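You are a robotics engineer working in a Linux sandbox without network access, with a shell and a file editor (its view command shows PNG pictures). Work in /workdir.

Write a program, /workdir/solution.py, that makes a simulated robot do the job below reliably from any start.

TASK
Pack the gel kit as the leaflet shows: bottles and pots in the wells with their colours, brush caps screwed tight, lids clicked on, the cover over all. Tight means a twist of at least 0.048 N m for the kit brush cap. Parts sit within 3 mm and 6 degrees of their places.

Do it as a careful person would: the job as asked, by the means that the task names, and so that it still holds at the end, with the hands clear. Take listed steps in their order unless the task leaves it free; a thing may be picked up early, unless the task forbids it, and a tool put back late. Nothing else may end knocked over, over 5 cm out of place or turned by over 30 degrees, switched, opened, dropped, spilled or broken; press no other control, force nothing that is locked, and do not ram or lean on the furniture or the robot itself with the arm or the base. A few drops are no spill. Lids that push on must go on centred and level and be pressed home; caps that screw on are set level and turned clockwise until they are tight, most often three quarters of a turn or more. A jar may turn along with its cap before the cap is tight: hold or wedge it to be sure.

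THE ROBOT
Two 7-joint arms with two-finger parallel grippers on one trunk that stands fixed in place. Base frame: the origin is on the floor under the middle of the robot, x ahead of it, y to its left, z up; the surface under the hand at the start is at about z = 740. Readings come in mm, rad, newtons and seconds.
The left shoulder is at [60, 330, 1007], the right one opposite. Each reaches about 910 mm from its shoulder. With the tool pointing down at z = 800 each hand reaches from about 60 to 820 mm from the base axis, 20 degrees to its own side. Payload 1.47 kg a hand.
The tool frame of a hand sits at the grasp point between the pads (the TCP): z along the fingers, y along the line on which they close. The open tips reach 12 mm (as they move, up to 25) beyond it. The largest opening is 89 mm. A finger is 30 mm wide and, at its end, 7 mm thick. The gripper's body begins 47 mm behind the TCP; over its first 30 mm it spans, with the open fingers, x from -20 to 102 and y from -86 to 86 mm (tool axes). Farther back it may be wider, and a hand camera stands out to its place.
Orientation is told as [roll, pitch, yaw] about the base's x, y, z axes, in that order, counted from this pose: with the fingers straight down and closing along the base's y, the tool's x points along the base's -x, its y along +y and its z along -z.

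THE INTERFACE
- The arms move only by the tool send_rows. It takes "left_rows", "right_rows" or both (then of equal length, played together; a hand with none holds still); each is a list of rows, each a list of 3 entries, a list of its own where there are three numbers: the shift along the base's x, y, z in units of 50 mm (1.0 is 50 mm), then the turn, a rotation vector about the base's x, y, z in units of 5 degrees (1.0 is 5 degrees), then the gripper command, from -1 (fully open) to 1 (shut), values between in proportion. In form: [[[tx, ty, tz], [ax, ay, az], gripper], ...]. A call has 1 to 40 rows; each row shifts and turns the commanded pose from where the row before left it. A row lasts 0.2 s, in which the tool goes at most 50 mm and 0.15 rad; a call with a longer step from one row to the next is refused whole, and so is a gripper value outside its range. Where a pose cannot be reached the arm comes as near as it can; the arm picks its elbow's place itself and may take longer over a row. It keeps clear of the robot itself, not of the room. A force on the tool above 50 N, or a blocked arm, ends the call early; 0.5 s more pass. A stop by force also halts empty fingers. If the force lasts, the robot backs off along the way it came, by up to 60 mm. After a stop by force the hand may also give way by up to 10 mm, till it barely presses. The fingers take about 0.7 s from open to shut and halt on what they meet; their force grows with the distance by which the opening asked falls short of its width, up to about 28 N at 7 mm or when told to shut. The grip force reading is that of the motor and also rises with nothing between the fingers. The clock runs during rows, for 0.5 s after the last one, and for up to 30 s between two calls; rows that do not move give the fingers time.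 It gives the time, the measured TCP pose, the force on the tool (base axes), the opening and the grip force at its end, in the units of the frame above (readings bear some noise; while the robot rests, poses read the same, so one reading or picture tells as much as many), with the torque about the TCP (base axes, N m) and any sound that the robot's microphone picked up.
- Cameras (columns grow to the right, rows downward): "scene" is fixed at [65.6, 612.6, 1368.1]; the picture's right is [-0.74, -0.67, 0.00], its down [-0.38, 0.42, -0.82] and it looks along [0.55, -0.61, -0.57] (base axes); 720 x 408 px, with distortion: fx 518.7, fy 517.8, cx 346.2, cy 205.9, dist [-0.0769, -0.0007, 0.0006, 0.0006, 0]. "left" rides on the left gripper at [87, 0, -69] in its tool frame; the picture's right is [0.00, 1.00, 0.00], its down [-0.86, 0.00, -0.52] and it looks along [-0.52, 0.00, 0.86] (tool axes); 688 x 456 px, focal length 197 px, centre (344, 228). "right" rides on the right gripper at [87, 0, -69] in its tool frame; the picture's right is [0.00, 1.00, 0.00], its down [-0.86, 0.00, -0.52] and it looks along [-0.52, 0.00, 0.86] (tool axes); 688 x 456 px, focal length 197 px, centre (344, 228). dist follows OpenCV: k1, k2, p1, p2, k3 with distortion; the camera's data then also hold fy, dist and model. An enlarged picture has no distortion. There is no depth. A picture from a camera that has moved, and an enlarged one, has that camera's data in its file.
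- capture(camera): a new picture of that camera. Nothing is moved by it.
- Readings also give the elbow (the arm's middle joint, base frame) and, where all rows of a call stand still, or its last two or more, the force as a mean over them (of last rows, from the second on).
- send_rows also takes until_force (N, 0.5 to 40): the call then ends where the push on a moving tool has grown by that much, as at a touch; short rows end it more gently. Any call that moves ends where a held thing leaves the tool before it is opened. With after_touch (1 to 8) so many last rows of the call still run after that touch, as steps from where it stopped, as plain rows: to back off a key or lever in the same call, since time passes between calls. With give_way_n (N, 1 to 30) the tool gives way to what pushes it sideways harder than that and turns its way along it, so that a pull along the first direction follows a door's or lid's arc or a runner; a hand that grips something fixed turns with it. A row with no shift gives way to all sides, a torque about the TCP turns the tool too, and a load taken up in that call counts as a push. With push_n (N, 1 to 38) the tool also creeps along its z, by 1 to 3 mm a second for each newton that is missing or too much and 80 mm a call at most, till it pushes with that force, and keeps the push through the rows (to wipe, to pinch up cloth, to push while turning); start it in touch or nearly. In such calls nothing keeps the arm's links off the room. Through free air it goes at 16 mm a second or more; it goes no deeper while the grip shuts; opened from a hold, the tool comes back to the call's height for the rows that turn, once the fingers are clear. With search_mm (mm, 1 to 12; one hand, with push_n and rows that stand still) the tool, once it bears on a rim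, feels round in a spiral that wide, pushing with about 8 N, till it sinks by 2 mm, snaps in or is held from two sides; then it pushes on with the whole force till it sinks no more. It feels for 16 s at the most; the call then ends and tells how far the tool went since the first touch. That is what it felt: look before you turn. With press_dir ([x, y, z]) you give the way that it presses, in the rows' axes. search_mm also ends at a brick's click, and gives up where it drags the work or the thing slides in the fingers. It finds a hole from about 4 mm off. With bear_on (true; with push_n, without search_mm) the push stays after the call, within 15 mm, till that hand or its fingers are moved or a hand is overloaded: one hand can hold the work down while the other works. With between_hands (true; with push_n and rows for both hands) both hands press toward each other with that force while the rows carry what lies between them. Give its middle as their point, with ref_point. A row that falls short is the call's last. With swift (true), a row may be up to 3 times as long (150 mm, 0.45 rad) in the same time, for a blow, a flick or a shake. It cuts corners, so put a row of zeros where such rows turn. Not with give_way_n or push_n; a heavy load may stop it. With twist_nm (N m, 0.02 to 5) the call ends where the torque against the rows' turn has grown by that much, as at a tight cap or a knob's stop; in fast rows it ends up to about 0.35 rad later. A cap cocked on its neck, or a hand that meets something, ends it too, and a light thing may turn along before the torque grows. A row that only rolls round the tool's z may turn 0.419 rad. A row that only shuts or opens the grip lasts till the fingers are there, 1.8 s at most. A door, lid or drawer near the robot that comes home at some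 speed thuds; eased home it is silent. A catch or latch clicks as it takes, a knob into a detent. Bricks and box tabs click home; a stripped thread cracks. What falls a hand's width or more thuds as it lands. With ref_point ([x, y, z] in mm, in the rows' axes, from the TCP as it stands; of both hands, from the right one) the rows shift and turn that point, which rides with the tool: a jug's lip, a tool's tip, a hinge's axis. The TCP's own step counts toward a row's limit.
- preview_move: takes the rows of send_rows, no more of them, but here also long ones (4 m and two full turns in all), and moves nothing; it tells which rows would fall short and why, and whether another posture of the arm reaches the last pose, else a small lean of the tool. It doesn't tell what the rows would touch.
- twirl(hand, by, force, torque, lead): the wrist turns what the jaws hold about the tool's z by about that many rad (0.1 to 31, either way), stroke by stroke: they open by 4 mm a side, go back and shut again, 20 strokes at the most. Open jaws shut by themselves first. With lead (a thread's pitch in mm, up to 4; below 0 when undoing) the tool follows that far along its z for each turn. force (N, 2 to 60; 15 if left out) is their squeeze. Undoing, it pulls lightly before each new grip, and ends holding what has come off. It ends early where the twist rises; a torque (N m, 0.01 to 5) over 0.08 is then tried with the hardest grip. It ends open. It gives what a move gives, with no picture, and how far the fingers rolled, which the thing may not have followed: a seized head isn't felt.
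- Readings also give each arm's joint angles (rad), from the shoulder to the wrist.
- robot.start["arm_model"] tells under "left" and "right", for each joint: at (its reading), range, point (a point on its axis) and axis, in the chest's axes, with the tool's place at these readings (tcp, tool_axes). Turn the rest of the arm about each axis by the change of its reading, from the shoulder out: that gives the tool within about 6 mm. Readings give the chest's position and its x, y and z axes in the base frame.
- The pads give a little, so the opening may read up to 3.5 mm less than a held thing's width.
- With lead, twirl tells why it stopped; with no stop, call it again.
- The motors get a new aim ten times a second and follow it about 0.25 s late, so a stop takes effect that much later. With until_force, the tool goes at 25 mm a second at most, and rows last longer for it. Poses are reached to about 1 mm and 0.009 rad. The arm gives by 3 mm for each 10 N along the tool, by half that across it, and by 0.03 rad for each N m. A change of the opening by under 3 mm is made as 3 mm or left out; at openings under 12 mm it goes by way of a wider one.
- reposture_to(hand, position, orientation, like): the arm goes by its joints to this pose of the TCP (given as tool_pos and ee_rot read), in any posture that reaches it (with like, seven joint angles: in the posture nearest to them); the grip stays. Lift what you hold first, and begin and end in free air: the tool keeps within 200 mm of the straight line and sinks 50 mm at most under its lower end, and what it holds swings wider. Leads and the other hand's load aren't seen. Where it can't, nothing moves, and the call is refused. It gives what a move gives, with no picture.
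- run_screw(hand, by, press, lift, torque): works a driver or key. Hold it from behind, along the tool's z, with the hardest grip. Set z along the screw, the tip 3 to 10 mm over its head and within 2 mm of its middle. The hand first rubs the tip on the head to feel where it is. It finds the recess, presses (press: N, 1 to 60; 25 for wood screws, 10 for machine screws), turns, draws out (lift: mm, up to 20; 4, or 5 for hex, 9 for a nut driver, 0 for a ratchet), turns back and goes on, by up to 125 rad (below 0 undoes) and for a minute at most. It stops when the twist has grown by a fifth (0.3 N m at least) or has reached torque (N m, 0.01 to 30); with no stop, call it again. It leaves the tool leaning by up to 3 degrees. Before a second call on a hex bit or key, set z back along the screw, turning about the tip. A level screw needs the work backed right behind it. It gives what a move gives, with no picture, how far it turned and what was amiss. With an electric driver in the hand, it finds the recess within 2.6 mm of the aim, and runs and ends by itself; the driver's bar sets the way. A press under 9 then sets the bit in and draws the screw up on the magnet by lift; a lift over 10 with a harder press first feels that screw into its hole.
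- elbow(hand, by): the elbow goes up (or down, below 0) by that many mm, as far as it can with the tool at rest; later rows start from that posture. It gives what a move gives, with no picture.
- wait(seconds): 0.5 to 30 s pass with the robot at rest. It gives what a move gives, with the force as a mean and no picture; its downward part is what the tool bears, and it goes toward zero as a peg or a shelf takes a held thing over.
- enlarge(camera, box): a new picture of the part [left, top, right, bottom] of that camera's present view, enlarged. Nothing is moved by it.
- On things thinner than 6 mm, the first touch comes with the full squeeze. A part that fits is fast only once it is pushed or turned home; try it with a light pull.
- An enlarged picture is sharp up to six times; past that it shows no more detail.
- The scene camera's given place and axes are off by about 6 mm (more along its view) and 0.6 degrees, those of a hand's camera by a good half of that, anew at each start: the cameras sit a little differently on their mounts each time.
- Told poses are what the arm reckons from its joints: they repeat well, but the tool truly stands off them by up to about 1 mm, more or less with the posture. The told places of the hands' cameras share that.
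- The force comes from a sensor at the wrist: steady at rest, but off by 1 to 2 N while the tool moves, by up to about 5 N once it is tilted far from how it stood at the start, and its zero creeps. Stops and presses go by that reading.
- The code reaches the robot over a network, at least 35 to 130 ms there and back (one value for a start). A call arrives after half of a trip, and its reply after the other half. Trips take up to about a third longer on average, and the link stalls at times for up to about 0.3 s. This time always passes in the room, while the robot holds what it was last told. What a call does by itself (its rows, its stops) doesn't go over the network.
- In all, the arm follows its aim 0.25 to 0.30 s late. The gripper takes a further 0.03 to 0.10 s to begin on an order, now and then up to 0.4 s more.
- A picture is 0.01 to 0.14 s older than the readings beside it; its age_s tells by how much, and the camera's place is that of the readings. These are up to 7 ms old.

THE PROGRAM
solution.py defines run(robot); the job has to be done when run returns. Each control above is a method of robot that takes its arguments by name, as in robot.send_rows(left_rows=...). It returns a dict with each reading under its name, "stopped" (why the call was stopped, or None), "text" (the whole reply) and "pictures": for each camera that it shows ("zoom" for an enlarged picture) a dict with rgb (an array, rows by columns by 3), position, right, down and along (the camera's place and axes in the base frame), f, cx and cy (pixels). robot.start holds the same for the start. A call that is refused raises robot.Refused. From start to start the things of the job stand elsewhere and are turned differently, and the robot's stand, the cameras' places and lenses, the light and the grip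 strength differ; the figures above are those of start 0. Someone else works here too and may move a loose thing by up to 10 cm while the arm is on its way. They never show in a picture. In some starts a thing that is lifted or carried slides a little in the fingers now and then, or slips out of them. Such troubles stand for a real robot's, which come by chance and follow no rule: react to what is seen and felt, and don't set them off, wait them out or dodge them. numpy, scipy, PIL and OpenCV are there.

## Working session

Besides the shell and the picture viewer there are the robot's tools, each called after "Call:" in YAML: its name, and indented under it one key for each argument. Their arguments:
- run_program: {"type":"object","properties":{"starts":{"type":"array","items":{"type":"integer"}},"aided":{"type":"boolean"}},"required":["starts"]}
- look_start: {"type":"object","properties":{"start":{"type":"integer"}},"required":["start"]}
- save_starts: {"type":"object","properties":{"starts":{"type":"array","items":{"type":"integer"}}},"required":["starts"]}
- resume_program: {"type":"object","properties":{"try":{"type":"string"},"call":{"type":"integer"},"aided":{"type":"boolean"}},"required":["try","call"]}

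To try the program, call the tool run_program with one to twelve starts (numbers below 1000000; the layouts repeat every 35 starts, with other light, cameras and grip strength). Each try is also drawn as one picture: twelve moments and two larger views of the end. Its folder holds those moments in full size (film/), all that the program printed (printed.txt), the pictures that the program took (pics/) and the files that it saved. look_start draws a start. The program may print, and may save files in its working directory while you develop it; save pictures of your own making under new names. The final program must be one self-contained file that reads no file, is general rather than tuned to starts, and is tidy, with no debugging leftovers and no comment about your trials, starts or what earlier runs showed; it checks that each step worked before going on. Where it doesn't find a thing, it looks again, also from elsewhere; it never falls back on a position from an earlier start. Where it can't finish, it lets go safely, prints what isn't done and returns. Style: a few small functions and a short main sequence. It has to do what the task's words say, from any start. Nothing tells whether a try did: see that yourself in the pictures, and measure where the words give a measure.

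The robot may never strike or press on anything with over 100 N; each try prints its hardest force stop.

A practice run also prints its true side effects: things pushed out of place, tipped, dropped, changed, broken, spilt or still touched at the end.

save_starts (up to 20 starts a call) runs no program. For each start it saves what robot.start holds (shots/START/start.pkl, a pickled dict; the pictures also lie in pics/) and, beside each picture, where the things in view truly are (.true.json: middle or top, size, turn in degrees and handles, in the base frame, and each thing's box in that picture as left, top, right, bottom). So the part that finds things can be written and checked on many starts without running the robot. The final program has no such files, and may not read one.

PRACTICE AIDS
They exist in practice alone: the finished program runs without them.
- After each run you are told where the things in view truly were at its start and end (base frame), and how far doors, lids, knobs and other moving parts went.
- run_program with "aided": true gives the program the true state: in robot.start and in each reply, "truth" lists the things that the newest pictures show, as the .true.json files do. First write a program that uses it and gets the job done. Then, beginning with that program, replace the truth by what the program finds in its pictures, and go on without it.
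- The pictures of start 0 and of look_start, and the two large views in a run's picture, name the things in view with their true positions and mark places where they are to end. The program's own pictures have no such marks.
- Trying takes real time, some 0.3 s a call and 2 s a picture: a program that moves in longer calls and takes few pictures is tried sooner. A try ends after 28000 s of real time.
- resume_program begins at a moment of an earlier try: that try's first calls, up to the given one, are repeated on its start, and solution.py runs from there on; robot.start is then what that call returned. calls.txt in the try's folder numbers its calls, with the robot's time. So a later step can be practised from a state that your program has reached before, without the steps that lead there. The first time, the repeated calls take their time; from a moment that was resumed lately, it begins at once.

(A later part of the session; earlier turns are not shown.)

Call:
run_program:
  starts: [8,2,9,12]
  aided: true

```text
start 8: the program ran to its end; ended at 1150 s after 748 calls; force stops 0; side effects: none; picture: runs/024_start8/film.png
truly, at the start (base frame, mm): red kit bottle middle [627.0, -52.0, 760.0], turned 42.0 degrees; pink kit bottle middle [623.0, 33.0, 760.0], turned -98.0 degrees; purple kit bottle middle [544.0, 155.0, 760.0], turned -55.0 degrees; teal kit bottle middle [615.0, 166.0, 760.0], turned 82.0 degrees; gold glitter pot middle [603.0, -441.0, 755.0], turned -30.0 degrees; silver glitter pot middle [749.0, -334.0, 755.0], turned 16.0 degrees; blue glitter pot middle [858.0, -18.0, 755.0], turned -54.0 degrees; buffing block middle [613.0, -153.0, 768.0], turned 70.0 degrees; mini emery board middle [558.0, 17.0, 757.0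], turned -91.0 degrees; mini emery board middle [557.0, -87.0, 757.0], turned -91.0 degrees; clear kit cover middle [743.0, 197.0, 786.0], turned -105.0 degrees; kit brush cap middle [565.0, -311.0, 749.0], turned -156.0 degrees; kit brush cap middle [731.0, -233.0, 749.0], turned -70.0 degrees; kit brush cap middle [863.0, -135.0, 749.0], turned 100.0 degrees; kit brush cap middle [914.0, -361.0, 749.0], turned -39.0 degrees; pot lid middle [598.0, -222.0, 745.0], turned -108.0 degrees
truly, at the end (base frame, mm): red kit bottle middle [627.0, -52.0, 760.0], turned 42.0 degrees; pink kit bottle middle [623.0, 33.0, 760.0], turned -98.0 degrees; purple kit bottle middle [544.0, 155.0, 760.0], turned -55.0 degrees; teal kit bottle middle [615.0, 166.0, 760.0], turned 82.0 degrees; gold glitter pot middle [603.0, -441.0, 755.0], turned -30.0 degrees; silver glitter pot middle [725.0, -26.0, 767.0], turned 45.0 degrees; blue glitter pot middle [724.0, -73.0, 767.0], turned -114.0 degrees; buffing block middle [725.0, -121.0, 779.0], turned 90.0 degrees; mini emery board middle [682.0, -97.0, 765.0], turned -90.0 degrees; mini emery board middle [683.0, -3.0, 765.0], turned -90.0 degrees; clear kit cover middle [730.0, -50.0, 798.0], turned -90.0 degrees; kit brush cap middle [565.0, -311.0, 749.0], turned -156.0 degrees; kit brush cap middle [731.0, -233.0, 749.0], turned -70.0 degrees; kit brush cap middle [863.0, -135.0, 749.0], turned 100.0 degrees; kit brush cap middle [914.0, -361.0, 749.0], turned -39.0 degrees; pot lid middle [724.0, -73.0, 781.0], turned -154.0 degrees
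silver pot: the part slipped out of the fingers (injected)
blue pot: the part slipped out of the fingers (injected)
lid on the silver pot: the fingers did not close on the part
lid on the blue pot: the part slipped out of the fingers (injected)
left emery board: the part slipped out of the fingers (injected)
right emery board: the part slipped out of the fingers (injected)
buffing block: the part slipped out of the fingers (injected)
['silver pot', 'blue pot', 'lid on the silver pot', 'lid on the blue pot', 'left emery board', 'right emery board', 'buffing block', 'cover']
clock 1150 wall 1221 cpu 269 calls 748

start 2: the program ran to its end; ended at 2117 s after 1258 calls; force stops 0; side effects: none; picture: runs/024_start2/film.png
truly, at the start (base frame, mm): red kit bottle middle [546.0, 138.0, 760.0], turned -75.0 degrees; pink kit bottle middle [479.0, 186.0, 760.0], turned 53.0 degrees; purple kit bottle middle [427.0, 169.0, 760.0], turned -131.0 degrees; teal kit bottle middle [522.0, 40.0, 760.0], turned 120.0 degrees; gold glitter pot middle [735.0, -45.0, 755.0], turned 96.0 degrees; silver glitter pot middle [542.0, -326.0, 755.0], turned -156.0 degrees; blue glitter pot middle [528.0, -225.0, 755.0], turned -125.0 degrees; buffing block middle [673.0, -199.0, 768.0], turned -7.0 degrees; mini emery board middle [434.0, 11.0, 757.0], turned -88.0 degrees; mini emery board middle [438.0, -93.0, 757.0], turned -88.0 degrees; clear kit cover middle [671.0, 297.0, 786.0], turned 87.0 degrees; kit brush cap middle [490.0, -280.0, 749.0], turned -95.0 degrees; kit brush cap middle [536.0, -81.0, 749.0], turned -137.0 degrees; kit brush cap middle [533.0, -154.0, 749.0], turned 179.0 degrees; kit brush cap middle [431.0, -215.0, 749.0], turned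 -175.0 degrees; pot lid middle [776.0, -193.0, 745.0], turned 43.0 degrees
truly, at the end (base frame, mm): red kit bottle middle [546.0, 138.0, 760.0], turned -75.0 degrees; pink kit bottle middle [479.0, 186.0, 760.0], turned 53.0 degrees; purple kit bottle middle [427.0, 169.0, 760.0], turned -131.0 degrees; teal kit bottle middle [522.0, 40.0, 760.0], turned 120.0 degrees; gold glitter pot middle [735.0, -45.0, 755.0], turned 96.0 degrees; silver glitter pot middle [624.0, -26.0, 767.0], turned -114.0 degrees; blue glitter pot middle [625.0, -74.0, 767.0], turned -98.0 degrees; buffing block middle [624.0, -122.0, 779.0], turned 0.0 degrees; mini emery board middle [582.0, -4.0, 765.0], turned -90.0 degrees; mini emery board middle [582.0, -98.0, 765.0], turned -90.0 degrees; clear kit cover middle [630.0, -51.0, 798.0], turned 91.0 degrees; kit brush cap middle [490.0, -280.0, 749.0], turned -95.0 degrees; kit brush cap middle [536.0, -81.0, 749.0], turned -137.0 degrees; kit brush cap middle [531.0, -129.0, 749.0], turned -139.0 degrees; kit brush cap middle [431.0, -215.0, 749.0], turned -175.0 degrees; pot lid middle [727.0, -148.0, 745.0], turned 35.0 degrees
silver pot: the part slipped out of the fingers (injected)
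silver pot: the fingers did not close on the part
blue pot: the part slipped out of the fingers (injected)
lid on the silver pot: the part slipped out of the fingers (injected)
lid on the blue pot: the part slipped out of the fingers (injected)
lid on the blue pot: a part is not where it was seen
lid on the blue pot: a part is not where it was seen
lid on the blue pot: the part slipped out of the fingers
lid on the blue pot: a part is not where it was seen
lid on the blue pot: a part is not where it was seen
left emery board: the part slipped out of the fingers (injected)
right emery board: the part slipped out of the fingers (injected)
right emery board: the fingers did not close on the part
right emery board: the fingers did not close on the part
buffing block: the part slipped out of the fingers (injected)
['silver pot', 'blue pot', 'lid on the silver pot', 'lid on the blue pot', 'left emery board', 'right emery board', 'buffing block', 'cover']
clock 2117 wall 2338 cpu 751 calls 1258

start 9: the program ran to its end; ended at 1514 s after 1078 calls; force stops 0; side effects: none; picture: runs/024_start9/film.png
truly, at the start (base frame, mm): red kit bottle middle [552.0, 364.0, 760.0], turned 82.0 degrees; pink kit bottle middle [534.0, 273.0, 760.0], turned 55.0 degrees; purple kit bottle middle [472.0, 252.0, 760.0], turned 63.0 degrees; teal kit bottle middle [566.0, 459.0, 760.0], turned -35.0 degrees; gold glitter pot middle [509.0, -279.0, 755.0], turned 111.0 degrees; silver glitter pot middle [607.0, -322.0, 755.0], turned -44.0 degrees; blue glitter pot middle [725.0, -405.0, 755.0], turned 81.0 degrees; buffing block middle [478.0, 101.0, 768.0], turned -143.0 degrees; mini emery board middle [543.0, 163.0, 757.0], turned -86.0 degrees; mini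 emery board middle [549.0, 60.0, 757.0], turned -86.0 degrees; clear kit cover middle [671.0, 281.0, 786.0], turned 90.0 degrees; kit brush cap middle [831.0, -51.0, 749.0], turned -23.0 degrees; kit brush cap middle [517.0, -177.0, 749.0], turned -102.0 degrees; kit brush cap middle [752.0, -93.0, 749.0], turned -102.0 degrees; kit brush cap middle [682.0, -206.0, 749.0], turned -126.0 degrees; pot lid middle [549.0, -104.0, 745.0], turned -130.0 degrees
truly, at the end (base frame, mm): red kit bottle middle [552.0, 364.0, 760.0], turned 82.0 degrees; pink kit bottle middle [534.0, 273.0, 760.0], turned 55.0 degrees; purple kit bottle middle [472.0, 252.0, 760.0], turned 63.0 degrees; teal kit bottle middle [566.0, 459.0, 760.0], turned -35.0 degrees; gold glitter pot middle [509.0, -279.0, 755.0], turned 111.0 degrees; silver glitter pot middle [599.0, -377.0, 755.0], turned -37.0 degrees; blue glitter pot middle [740.0, -347.0, 755.0], turned 82.0 degrees; buffing block middle [478.0, 101.0, 768.0], turned -143.0 degrees; mini emery board middle [543.0, 163.0, 757.0], turned -86.0 degrees; mini emery board middle [549.0, 60.0, 757.0], turned -86.0 degrees; clear kit cover middle [671.0, 281.0, 786.0], turned 90.0 degrees; kit brush cap middle [831.0, -51.0, 749.0], turned -23.0 degrees; kit brush cap middle [517.0, -177.0, 749.0], turned -102.0 degrees; kit brush cap middle [752.0, -93.0, 749.0], turned -102.0 degrees; kit brush cap middle [682.0, -206.0, 749.0], turned -126.0 degrees; pot lid middle [549.0, -104.0, 745.0], turned -130.0 degrees
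silver pot: the part slipped out of the fingers (injected)
blue pot: the part slipped out of the fingers (injected)
lid on the silver pot: the part slipped out of the fingers (injected)
lid on the silver pot: there is no lid on the pot
lid on the silver pot: there is no lid on the pot
lid on the silver pot: there is no lid on the pot
lid on the silver pot: there is no lid on the pot
lid on the silver pot: there is no lid on the pot
lid on the silver pot: there is no lid on the pot
lid on the silver pot: there is no lid on the pot
lid on the silver pot: there is no lid on the pot
lid on the silver pot: there is no lid on the pot
lid on the silver pot: there is no lid on the pot
lid on the silver pot: there is no lid on the pot
lid on the silver pot: there is no lid on the pot
lid on the silver pot: there is no lid on the pot
lid on the silver pot: there is no lid on the pot
lid on the silver pot: there is no lid on the pot
lid on the silver pot: there is no lid on the pot
lid on the silver pot: there is no lid on the pot
lid on the silver pot: there is no lid on the pot
Gave up: too many setbacks
['silver pot', 'blue pot']
clock 1514 wall 1314 cpu 196 calls 1078

start 12: the program ran to its end; ended at 1112 s after 748 calls; force stops 0; side effects: none; picture: runs/024_start12/film.png
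truly, at the start (base frame, mm): red kit bottle middle [618.0, 413.0, 760.0], turned -155.0 degrees; pink kit bottle middle [448.0, 90.0, 760.0], turned -125.0 degrees; purple kit bottle middle [486.0, -237.0, 760.0], turned -89.0 degrees; teal kit bottle middle [630.0, 110.0, 760.0], turned 172.0 degrees; gold glitter pot middle [831.0, -375.0, 755.0], turned -14.0 degrees; silver glitter pot middle [764.0, -341.0, 755.0], turned 98.0 degrees; blue glitter pot middle [475.0, -11.0, 755.0], turned -74.0 degrees; buffing block middle [452.0, -461.0, 768.0], turned -172.0 degrees; mini emery board middle [384.0, 0.0, 757.0], turned -80.0 degrees; mini emery board middle [401.0, -102.0, 757.0], turned -80.0 degrees; clear kit cover middle [698.0, 271.0, 786.0], turned -176.0 degrees; kit brush cap middle [553.0, -392.0, 749.0], turned 145.0 degrees; kit brush cap middle [538.0, -270.0, 749.0], turned 175.0 degrees; kit brush cap middle [764.0, -256.0, 749.0], turned 4.0 degrees; kit brush cap middle [762.0, -445.0, 749.0], turned -18.0 degrees; pot lid middle [593.0, -310.0, 745.0], turned -21.0 degrees
truly, at the end (base frame, mm): red kit bottle middle [618.0, 413.0, 760.0], turned -155.0 degrees; pink kit bottle middle [449.0, 93.0, 760.0], turned -131.0 degrees; purple kit bottle middle [486.0, -237.0, 760.0], turned -89.0 degrees; teal kit bottle middle [630.0, 110.0, 760.0], turned 172.0 degrees; gold glitter pot middle [831.0, -375.0, 755.0], turned -14.0 degrees; silver glitter pot middle [574.0, -26.0, 767.0], turned 121.0 degrees; blue glitter pot middle [575.0, -73.0, 767.0], turned -27.0 degrees; buffing block middle [575.0, -122.0, 779.0], turned 180.0 degrees; mini emery board middle [532.0, -2.0, 765.0], turned -90.0 degrees; mini emery board middle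 [533.0, -96.0, 765.0], turned -90.0 degrees; clear kit cover middle [580.0, -50.0, 798.0], turned 90.0 degrees; kit brush cap middle [553.0, -392.0, 749.0], turned 145.0 degrees; kit brush cap middle [538.0, -270.0, 749.0], turned 175.0 degrees; kit brush cap middle [764.0, -256.0, 749.0], turned 4.0 degrees; kit brush cap middle [762.0, -445.0, 749.0], turned -18.0 degrees; pot lid middle [575.0, -73.0, 781.0], turned 27.0 degrees
silver pot: the part slipped out of the fingers (injected)
blue pot: the part slipped out of the fingers (injected)
lid on the silver pot: the part slipped out of the fingers (injected)
lid on the blue pot: the part slipped out of the fingers (injected)
left emery board: the part slipped out of the fingers (injected)
right emery board: the part slipped out of the fingers (injected)
buffing block: the part slipped out of the fingers (injected)
['silver pot', 'blue pot', 'lid on the silver pot', 'lid on the blue pot', 'left emery board', 'right emery board', 'buffing block', 'cover']
clock 1112 wall 1139 cpu 192 calls 748
```

```bash
cd /workdir; grep -n "SEATED\|^DROP\|^inspect\|^survey miss" runs/024_start9/log.txt | cut -c1-190 | head -24; echo; grep -n "SEATED\|^DROP\|^inspect\|^survey miss\|^plan_for\|^!! \(pick\|put\|confirm\|look\)\|^fasten" runs/024_start2/log.txt | cut -c1-200
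```

```text
89:DROP silver pot at (608.3 -321.4 813.5) y-7.4 t0.1
125:survey missing []
126:    0.18 silver pot (674.6 72.3 752.0) y0.0 t0.0 | no truth near SEATED
159:DROP blue pot at (725.1 -404.7 806.1) y-9.2 t0.1
195:survey missing []
196:    0.23 blue pot (674.9 23.8 752.0) y0.0 t0.0 | no truth near SEATED
230:DROP black lid at (491.8 -58.2 855.3) y140.2 t45.6
271:inspect [222, 226] black lid from (504.6 -61.3 740.0) y-1.2 t0.0: 0.39 (504.1 -61.8 740.0) y0.9 t0.0 | no truth near
272:survey missing []
373:survey missing []
374:    0.26 black lid (674.7 74.4 776.5) y0.0 t0.0 | no truth near SEATED
435:survey missing []
436:    0.27 black lid (674.6 71.0 776.5) y0.0 t0.0 | no truth near SEATED
497:survey missing []
498:    0.27 black lid (674.7 71.8 776.5) y0.0 t0.0 | no truth near SEATED
560:survey missing []
561:    0.28 black lid (674.5 72.0 776.5) y0.0 t0.0 | no truth near SEATED
622:survey missing []
623:    0.24 black lid (674.9 72.8 776.5) y0.0 t0.0 | no truth near SEATED
685:survey missing []
686:    0.27 black lid (674.7 72.6 776.5) y-0.0 t0.0 | no truth near SEATED
747:survey missing []
748:    0.27 black lid (674.5 72.3 776.5) y-0.0 t0.0 | no truth near SEATED
809:survey missing []

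76:plan_for silver pot 3.0 right grasp (542.5 -327.4 783.0) (0 -0 179) open 44 hold (0.0 0.0 43.0) -> silver pot 16.3s
88:DROP silver pot at (592.8 -338.3 867.3) y179.2 t70.0
90:!! pick: the part slipped out of the fingers (injected)
128:inspect [121, 124] silver pot from (535.8 -413.4 740.0) y0.9 t0.0: 0.23 (535.5 -413.3 740.0) y2.2 t0.0 | truth silver glitter pot err (0.5 -1.3 0.0) yaw -157.0 tilt 0
129:survey missing []
151:plan_for silver pot 3.1 right grasp (535.5 -413.3 783.0) (0 -0 167) open 44 hold (-0.0 -0.0 43.0) -> silver pot 6.8s
161:!! pick: the fingers did not close on the part
199:inspect [174, 177] silver pot from (574.9 -486.1 740.0) y0.4 t0.0: 0.22 (575.5 -485.4 740.0) y1.4 t0.0 | truth silver glitter pot err (0.5 -1.4 0.0) yaw -156.0 tilt 0
200:survey missing []
222:plan_for silver pot 3.1 right grasp (575.5 -485.4 783.0) (0 -0 166) open 44 hold (0.0 0.0 43.0) -> silver pot 6.6s
268:fasten silver pot True
270:plan_for blue pot 3.1 right grasp (529.0 -226.7 783.0) (-0 -0 194) open 44 hold (-0.0 -0.0 43.0) -> blue pot 0.9s
282:DROP blue pot at (551.2 -224.8 846.2) y-165.0 t45.1
284:!! pick: the part slipped out of the fingers (injected)
322:inspect [260, 263] white cap from (534.7 -134.0 748.6) y130.9 t90.0: 0.52 (534.9 -133.6 748.6) y130.9 t90.0 | truth kit brush cap err (0.9 -1.2 -0.3) yaw -139.0 tilt 90
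327:inspect [266, 269] blue pot from (523.0 -181.5 740.0) y-1.1 t0.0: 0.29 (522.8 -180.9 740.0) y1.8 t0.0 | truth blue glitter pot err (0.8 -0.9 0.0) yaw -120.0 tilt 0
328:survey missing []
349:plan_for blue pot 3.5 right grasp (522.8 -180.9 782.0) (0 -0 197) open 44 hold (0.0 0.0 42.0) -> blue pot 0.7s
388:fasten blue pot True
390:plan_for black lid 2.5 right grasp (629.9 -460.8 767.8) (-0 -0 164) open 46 hold (0.0 0.0 27.8) -> lid on the silver pot 1.6s
402:DROP black lid at (652.5 -450.7 847.2) y155.4 t70.1
404:!! pick: the part slipped out of the fingers (injected)
443:inspect [346, 349] black lid from (612.3 -432.7 740.0) y-0.9 t0.0: 0.37 (612.0 -432.8 751.0) y-178.8 t180.0 | no truth near
444:survey missing []
464:plan_for black lid 3.5 right grasp (742.0 -494.1 767.8) (0 -0 165) open 46 hold (0.0 0.0 27.8) -> lid on the silver pot 1.0s
521:fasten black lid True
523:plan_for black lid 4.7 right grasp (784.1 -191.4 769.6) (0 10 197) open 46 hold (-12.9 -0.0 27.7) -> lid on the blue pot 0.8s
534:DROP black lid at (775.7 -194.2 805.2) y9.3 t0.1
536:!! pick: the part slipped out of the fingers (injected)
574:inspect [441, 444] black lid from (727.8 -149.6 740.0) y-0.2 t0.0: 0.37 (727.9 -149.8 751.0) y-178.2 t180.0 | truth pot lid err (0.9 -1.7 0.5) yaw 35.0 tilt 180
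575:survey missing []
594:plan_for black lid 20.3 right grasp (598.0 -436.9 768.3) (-0 60 196) open 46 hold (-7.7 -0.0 21.3) -> spot (575.0 -369.5 757.0) y-90.0 t90.0 11.3s
622:!! confirm: a part is not where it was seen
623:!! put: a part is not where it was seen
662:inspect [507, 510] black lid from (574.8 -396.7 740.0) y-1.3 t0.0: 0.59 (574.5 -396.8 751.0) y-179.0 t180.0 | no truth near
663:survey missing []
682:plan_for black lid 20.5 right grasp (562.0 -404.3 768.3) (-0 60 211) open 46 hold (-7.7 0.0 21.3) -> spot (600.0 -280.5 757.0) y90.0 t90.0 15.1s
710:!! confirm: a part is not where it was seen
711:!! put: a part is not where it was seen
750:inspect [573, 576] black lid from (588.7 -252.9 740.0) y-1.0 t0.0: 0.42 (589.1 -252.6 751.0) y-178.0 t180.0 | no truth near
751:survey missing []
770:plan_for black lid 20.4 right grasp (576.2 -245.7 768.3) (-0 60 152) open 46 hold (-7.7 -0.0 21.3) -> spot (625.0 -330.5 757.0) y90.0 t90.0 9.1s
784:!! put: the part slipped out of the fingers
822:inspect [629, 632] black lid from (575.1 -258.8 740.0) y0.0 t0.0: 0.50 (575.2 -258.7 751.0) y-179.2 t180.0 | no truth near
823:survey missing []
842:plan_for black lid 20.4 right grasp (562.4 -251.6 768.3) (-0 60 151) open 46 hold (-7.7 -0.0 21.3) -> spot (625.0 -330.5 757.0) y90.0 t90.0 8.8s
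869:!! confirm: a part is not where it was seen
870:!! put: a part is not where it was seen
908:inspect [693, 696] black lid from (618.1 -304.6 740.0) y-0.3 t0.0: 0.36 (617.9 -304.5 751.0) y-178.3 t180.0 | no truth near
909:survey missing []
928:plan_for black lid 20.5 right grasp (605.4 -312.2 768.3) (-0 60 212) open 46 hold (-7.7 -0.0 21.3) -> spot (502.8 -204.8 757.0) y120.0 t90.0 9.9s
955:!! confirm: a part is not where it was seen
956:!! put: a part is not where it was seen
994:inspect [757, 760] black lid from (495.2 -178.6 740.0) y-2.2 t0.0: 0.45 (495.2 -178.4 751.0) y-178.7 t180.0 | no truth near
995:survey missing []
1014:plan_for black lid 21.2 right grasp (481.7 -171.0 769.0) (-0 55 151) open 46 hold (-5.9 0.0 22.9) -> spot (600.0 -280.5 757.0) y90.0 t90.0 8.1s
1045:plan_for black lid 8.6 right grasp (602.1 -252.1 771.8) (-0 -20 272) open 46 hold (-18.7 0.0 22.5) -> lid on the blue pot 0.2s
1102:fasten black lid True
1104:plan_for rose board 4.5 left grasp (433.8 9.4 787.0) (0 -0 93) open 16 hold (-0.0 0.0 30.0) -> left emery board 0.2s
1116:DROP rose board at (433.3 9.7 825.6) y2.8 t90.2
1118:!! pick: the part slipped out of the fingers (injected)
1174:inspect [875, 879] rose board from (434.4 9.0 757.0) y1.5 t90.0: 0.20 (435.4 10.0 757.0) y2.4 t90.0 | truth mini emery board err (0.4 -1.0 0.0) yaw -88.0 tilt 0
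1175:survey missing []
1193:plan_for rose board 4.5 left grasp (435.4 10.0 787.0) (0 -0 92) open 16 hold (-0.0 0.0 30.0) -> left emery board 0.2s
1245:fasten rose board True
1247:plan_for rose board 4.8 right grasp (438.3 -93.5 787.0) (0 -0 273) open 16 hold (-0.0 0.0 30.0) -> right emery board 0.1s
1259:DROP rose board at (439.3 -94.5 815.2) y2.4 t90.0
1261:!! pick: the part slipped out of the fingers (injected)
1317:inspect [959, 963] rose board from (438.8 -94.1 757.0) y2.6 t90.0: 0.14 (439.6 -97.8 757.0) y2.5 t90.0 | truth mini emery board err (1.6 -4.8 0.0) yaw -88.0 tilt 0
1339:inspect [967, 971] rose board from (583.4 -5.6 779.6) y0.3 t90.0: 0.15 (581.1 -6.0 783.6) y0.9 t90.0 | truth mini emery board err (-0.9 -3.0 18.6) yaw -90.0 tilt 0
1361:inspect [975, 979] rose board from (576.7 8.9 754.0) y85.7 t0.0: 0.14 (580.8 -4.3 779.6) y0.5 t90.0 | truth mini emery board err (-1.2 -1.3 14.6) yaw -90.0 tilt 0
1362:survey missing []
1379:plan_for rose board 4.7 right grasp (581.1 -6.0 813.6) (-0 -0 271) open 16 hold (-0.0 0.0 30.0) -> right emery board 0.1s
1390:!! pick: the fingers did not close on the part
1444:inspect [1030, 1034] rose board from (438.9 -95.6 757.0) y2.5 t90.0: 0.14 (439.2 -89.8 757.0) y2.4 t90.0 | truth mini emery board err (1.2 3.2 0.0) yaw -88.0 tilt 0
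1451:inspect [1038, 1042] rose board from (579.2 -8.9 783.6) y0.4 t90.0: 0.24 (580.5 -5.7 783.6) y1.0 t90.0 | truth mini emery board err (-1.5 -2.7 18.6) yaw -90.0 tilt 0
1452:survey missing []
1469:plan_for rose board 5.1 right grasp (580.5 -5.7 812.6) (0 -0 271) open 16 hold (0.0 0.0 29.0) -> right emery board 0.1s
1480:!! pick: the fingers did not close on the part
1534:inspect [1093, 1097] rose board from (438.9 -95.7 757.0) y2.6 t90.0: 0.15 (436.1 -76.1 757.0) y3.4 t90.0 | truth mini emery board err (-1.9 16.9 0.0) yaw -88.0 tilt 0
1557:inspect [1102, 1106] rose board from (586.5 -2.5 779.6) y2.9 t90.0: 0.05 (577.6 -1.9 774.4) y90.7 t41.7 | truth mini emery board err (-4.4 1.1 9.4) yaw -90.0 tilt 0
1558:survey missing []
1575:plan_for rose board 5.1 right grasp (436.1 -76.1 786.0) (-0 -0 273) open 16 hold (0.0 -0.0 29.0) -> right emery board 0.1s
1634:fasten rose board True
1636:plan_for peach block 3.0 right grasp (673.3 -200.9 782.6) (0 -0 173) open 36 hold (-0.0 -0.0 15.3) -> buffing block 0.1s
1647:DROP peach block at (672.5 -201.0 840.6) y82.8 t0.2
1649:!! pick: the part slipped out of the fingers (injected)
1687:inspect [1198, 1201] peach block from (673.1 -201.4 767.3) y82.3 t0.0: 0.55 (673.4 -201.7 767.3) y83.0 t0.0 | truth buffing block err (0.4 -1.7 -0.7) yaw -7.0 tilt 0
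1688:survey missing []
1704:plan_for peach block 3.0 right grasp (673.4 -201.7 782.6) (0 -0 173) open 36 hold (-0.0 0.0 15.3) -> buffing block 0.1s
1742:fasten peach block True
1744:plan_for gold cover 3.9 left grasp (670.2 300.9 846.0) (0 10 88) open 24 hold (-14.6 -0.0 105.0) -> cover 0.1s
1804:fasten gold cover True
```

```bash
cd /workdir; sed -n '594,622p;1014,1046p' runs/024_start2/log.txt | grep -v "^adjust" | cut -c1-175; sed -n 776,784p runs/024_start2/log.txt | cut -c1-175
```

```text
plan_for black lid 20.3 right grasp (598.0 -436.9 768.3) (-0 60 196) open 46 hold (-7.7 -0.0 21.3) -> spot (575.0 -369.5 757.0) y-90.0 t90.0 11.3s
pick 
  #446 t656 r 13 (598.4 -436.5 823.6) (-0.3 59.8 -163.8) F (-0.4 1.5 -2.0) T (-0.070 -0.290 -0.230) gap 88.8 q (-45 -38 -16)
  #447 t658 r 1 (597.9 -436.1 823.2) (0.4 60.0 -163.2) F (-0.4 1.5 -1.9) T (-0.060 -0.260 -0.220) gap 45.6 q (-44 -38 -17)
  #448 view r (599.05 -436.58 823.91) (0.5 60.0 196.9) bend 0.49 slack 320
refind lid 0.24 moved (0.16 0.88 0.00) (0.0 -0.0 -2.3) 0.0s
confirm black lid (612.2 -431.9 751.0) y178.9 t180.0 | no truth near
  #449 t658 r 1 (596.9 -434.0 823.1) (-0.1 59.9 -166.3) F (-0.5 1.8 -1.9) T (-0.110 -0.270 -0.260) gap 45.6 q (-38 -41 -18)
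  #450 t662 r 14 u (597.0 -434.1 768.1) (-0.1 59.9 -166.3) F (-0.7 1.3 -1.7) T (-0.070 -0.250 -0.210) gap 45.6 q (-37 -46 -24)
  #451 t663 r 1 (597.0 -434.1 768.2) (-0.1 59.9 -166.3) F (-0.6 1.5 -1.6) T (-0.080 -0.240 -0.230) gap 33.9 q (-37 -46 -24)
  #452 t665 r 2 (596.8 -434.2 822.9) (-0.2 59.8 -166.3) F (-0.9 1.3 -1.6) T (-0.080 -0.250 -0.220) gap 33.9 q (-39 -41 -17)
put 
  #454 t670 r 24 (575.0 -350.2 789.0) (0.1 -29.9 -90.2) F (-0.2 0.5 1.3) T (0.050 0.020 0.020) gap 33.9 q (-75 81 -36)
  #455 view r (575.72 -351.39 789.36) (0.1 -30.0 269.8) bend 0.77 slack 199
check_hold (-8.00 0.32 20.98) at (576.0 -368.8 775.2) y-90.1 t90.0 | no truth near
  #456 t671 r 1 (574.3 -351.5 778.5) (0.1 -29.9 -90.2) F (-0.6 0.5 1.5) T (0.070 -0.040 0.040) gap 33.9 q (-76 80 -36)
insert 
  #457 t674 r 15 u (574.2 -352.0 771.7) (0.1 -29.9 -90.3) F (-0.1 0.1 1.5) T (0.040 0.030 0.010) gap 33.9 q (-76 79 -36) stopped in row 9 (right hand): touch
  #458 t674 r 1 (574.2 -352.0 771.6) (0.1 -30.1 -90.3) F (-0.7 0.2 3.7) T (-0.040 0.040 0.000) gap 33.9 q (-76 80 -35)
  #459 t675 r 1 (574.3 -352.0 771.6) (0.1 -30.1 -90.3) F (-0.7 0.1 3.7) T (-0.010 0.030 0.010) gap 33.9 q (-76 80 -35)
  #460 t676 r 1 (574.3 -351.9 771.6) (0.1 -30.1 -90.3) F (-1.3 -0.1 5.8) T (-0.040 0.080 -0.010) gap 33.9 q (-76 80 -35)
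sink gap 0.1 calls 4
  #461 t677 r 1 (574.2 -351.9 771.6) (0.0 -30.1 -90.3) F (-0.1 0.3 1.0) T (0.050 0.020 0.010) gap 42.8 q (-76 80 -35)
  #462 t678 r 2 (573.7 -352.7 824.0) (0.2 -30.0 -90.3) F (0.2 0.5 1.7) T (0.100 0.040 0.000) gap 42.8 q (-71 82 -39)
  #463 view r (574.37 -353.32 824.87) (0.3 -30.1 269.8) bend 0.80 slack 200
refind lid 0.05 moved (-3.38 3.21 0.00) (0.0 -0.0 7.1) 0.0s
!! confirm: a part is not where it was seen
plan_for black lid 21.2 right grasp (481.7 -171.0 769.0) (-0 55 151) open 46 hold (-5.9 0.0 22.9) -> spot (600.0 -280.5 757.0) y90.0 t90.0 8.1s
pick 
  #762 t1139 r 15 (481.1 -169.5 824.1) (0.2 55.1 151.4) F (-0.4 1.3 -0.7) T (-0.140 -0.080 -0.140) gap 88.8 q (-93 53 146)
  #763 t1140 r 1 (481.3 -169.4 823.9) (0.2 55.1 151.5) F (-0.3 1.1 -0.5) T (-0.120 -0.060 -0.120) gap 46.5 q (-93 53 146)
  #764 view r (482.19 -170.45 824.43) (0.3 55.1 151.5) bend 0.78 slack 364
refind lid 0.65 moved (-0.22 0.83 0.00) (-0.0 -0.0 8.3) 0.0s
confirm black lid (495.0 -177.6 751.0) y-170.4 t180.0 | no truth near
  #765 t1141 r 2 (479.1 -171.5 823.4) (0.0 54.8 159.8) F (-0.3 1.1 -0.8) T (-0.130 -0.090 -0.140) gap 46.5 q (-104 46 148)
  #766 t1144 r 14 u (479.8 -171.6 769.3) (-0.1 54.9 159.7) F (0.0 1.1 -0.5) T (-0.120 -0.060 -0.160) gap 46.5 q (-112 52 156)
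  #767 t1145 r 1 (480.2 -171.1 768.8) (-0.1 54.9 159.7) F (0.2 1.3 -0.8) T (-0.140 -0.070 -0.190) gap 33.6 q (-112 53 156)
  #768 t1146 r 2 (479.6 -171.1 824.3) (0.0 54.8 159.7) F (-0.1 1.3 -1.0) T (-0.150 -0.100 -0.180) gap 33.6 q (-104 46 147)
put 
  #770 t1152 r 24 (598.5 -297.0 789.3) (-0.1 -34.9 89.9) F (0.0 0.8 -0.6) T (-0.070 -0.010 0.000) gap 33.6 q (38 53 55)
  #771 view r (598.96 -297.24 789.42) (-0.1 -34.8 90.0) bend 0.81 slack 175
check_hold (-5.71 0.25 23.16) at (598.8 -279.3 773.7) y89.9 t90.1 | no truth near
  #772 t1153 r 1 (600.4 -298.3 780.3) (-0.1 -34.8 89.9) F (0.0 0.6 -0.6) T (-0.050 -0.020 0.000) gap 33.6 q (38 52 54)
insert 
  #773 t1155 r 15 u (600.2 -298.2 773.1) (-0.1 -34.8 89.9) F (0.0 0.4 -0.6) T (-0.010 -0.030 -0.010) gap 33.6 q (39 51 54) stopped in row 8 (right hand): touch
  #774 t1156 r 1 (600.1 -298.1 773.1) (-0.1 -34.9 90.0) F (-0.9 0.5 1.4) T (0.030 0.000 0.020) gap 33.6 q (39 51 54)
  #775 t1157 r 1 (600.1 -298.2 773.1) (-0.1 -34.9 90.0) F (-0.8 0.6 1.7) T (0.040 0.010 0.020) gap 33.6 q (39 51 54)
  #776 t1158 r 1 (600.1 -298.3 773.1) (-0.3 -35.0 90.1) F (-0.4 1.5 3.2) T (0.080 -0.030 0.010) gap 33.6 q (39 51 54)
  #777 t1158 r 1 (600.1 -298.2 773.1) (-0.3 -35.0 90.1) F (-1.3 0.0 5.3) T (0.090 0.010 0.020) gap 33.6 q (39 51 54)
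sink gap -0.2 calls 5
  #778 t1160 r 1 (599.9 -298.3 772.9) (-0.3 -35.0 90.0) F (-0.1 0.7 -0.7) T (-0.040 -0.020 -0.010) gap 43.7 q (39 51 54)
  #779 t1161 r 2 (598.9 -298.1 824.1) (-0.2 -35.0 90.0) F (-0.1 0.3 -1.4) T (0.060 -0.010 -0.010) gap 43.7 q (37 56 57)
  #780 view r (600.09 -298.51 825.03) (-0.3 -35.0 90.1) bend 0.84 slack 173
refind lid 0.25 moved (3.02 3.19 0.00) (-0.0 0.0 2.0) 0.0s
confirm black lid (603.0 -277.3 757.0) y92.0 t90.0 | no truth near
deliver ==== lid on the blue pot t1161 call 780
plan_for black lid 8.6 right grasp (602.1 -252.1 771.8) (-0 -20 272) open 46 hold (-18.7 0.0 22.5) -> lid on the blue pot 0.2s
pick 
confirm black lid (588.8 -252.2 751.0) y-173.7 t180.0 | no truth near
  #581 t866 r 1 (574.8 -245.3 822.5) (-0.4 60.2 155.6) F (-0.4 1.5 -0.6) T (-0.140 -0.080 -0.170) gap 46.5 q (-119 48 150)
  #582 t869 r 14 u (574.5 -245.2 767.8) (-0.4 60.2 155.6) F (-0.6 1.5 -0.8) T (-0.150 -0.130 -0.170) gap 46.5 q (-125 54 156)
  #583 t870 r 1 (574.6 -245.1 768.1) (0.0 60.1 156.0) F (-0.7 1.5 -0.5) T (-0.150 -0.090 -0.160) gap 33.6 q (-125 54 156)
  #584 t871 r 2 (574.6 -245.7 823.0) (0.0 60.1 155.9) F (-0.6 1.7 -0.9) T (-0.180 -0.130 -0.200) gap 33.6 q (-119 48 149)
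put 
  #586 t875 r 23 (608.7 -311.7 891.4) (-0.1 -1.0 111.6) F (-0.4 0.7 0.1) T (-0.100 -0.050 0.010) gap 25.5 q (-8 57 75) heard: thud stopped in row 14 (right hand): the held thi
!! travel: the part slipped out of the fingers
!! put: the part slipped out of the fingers
```

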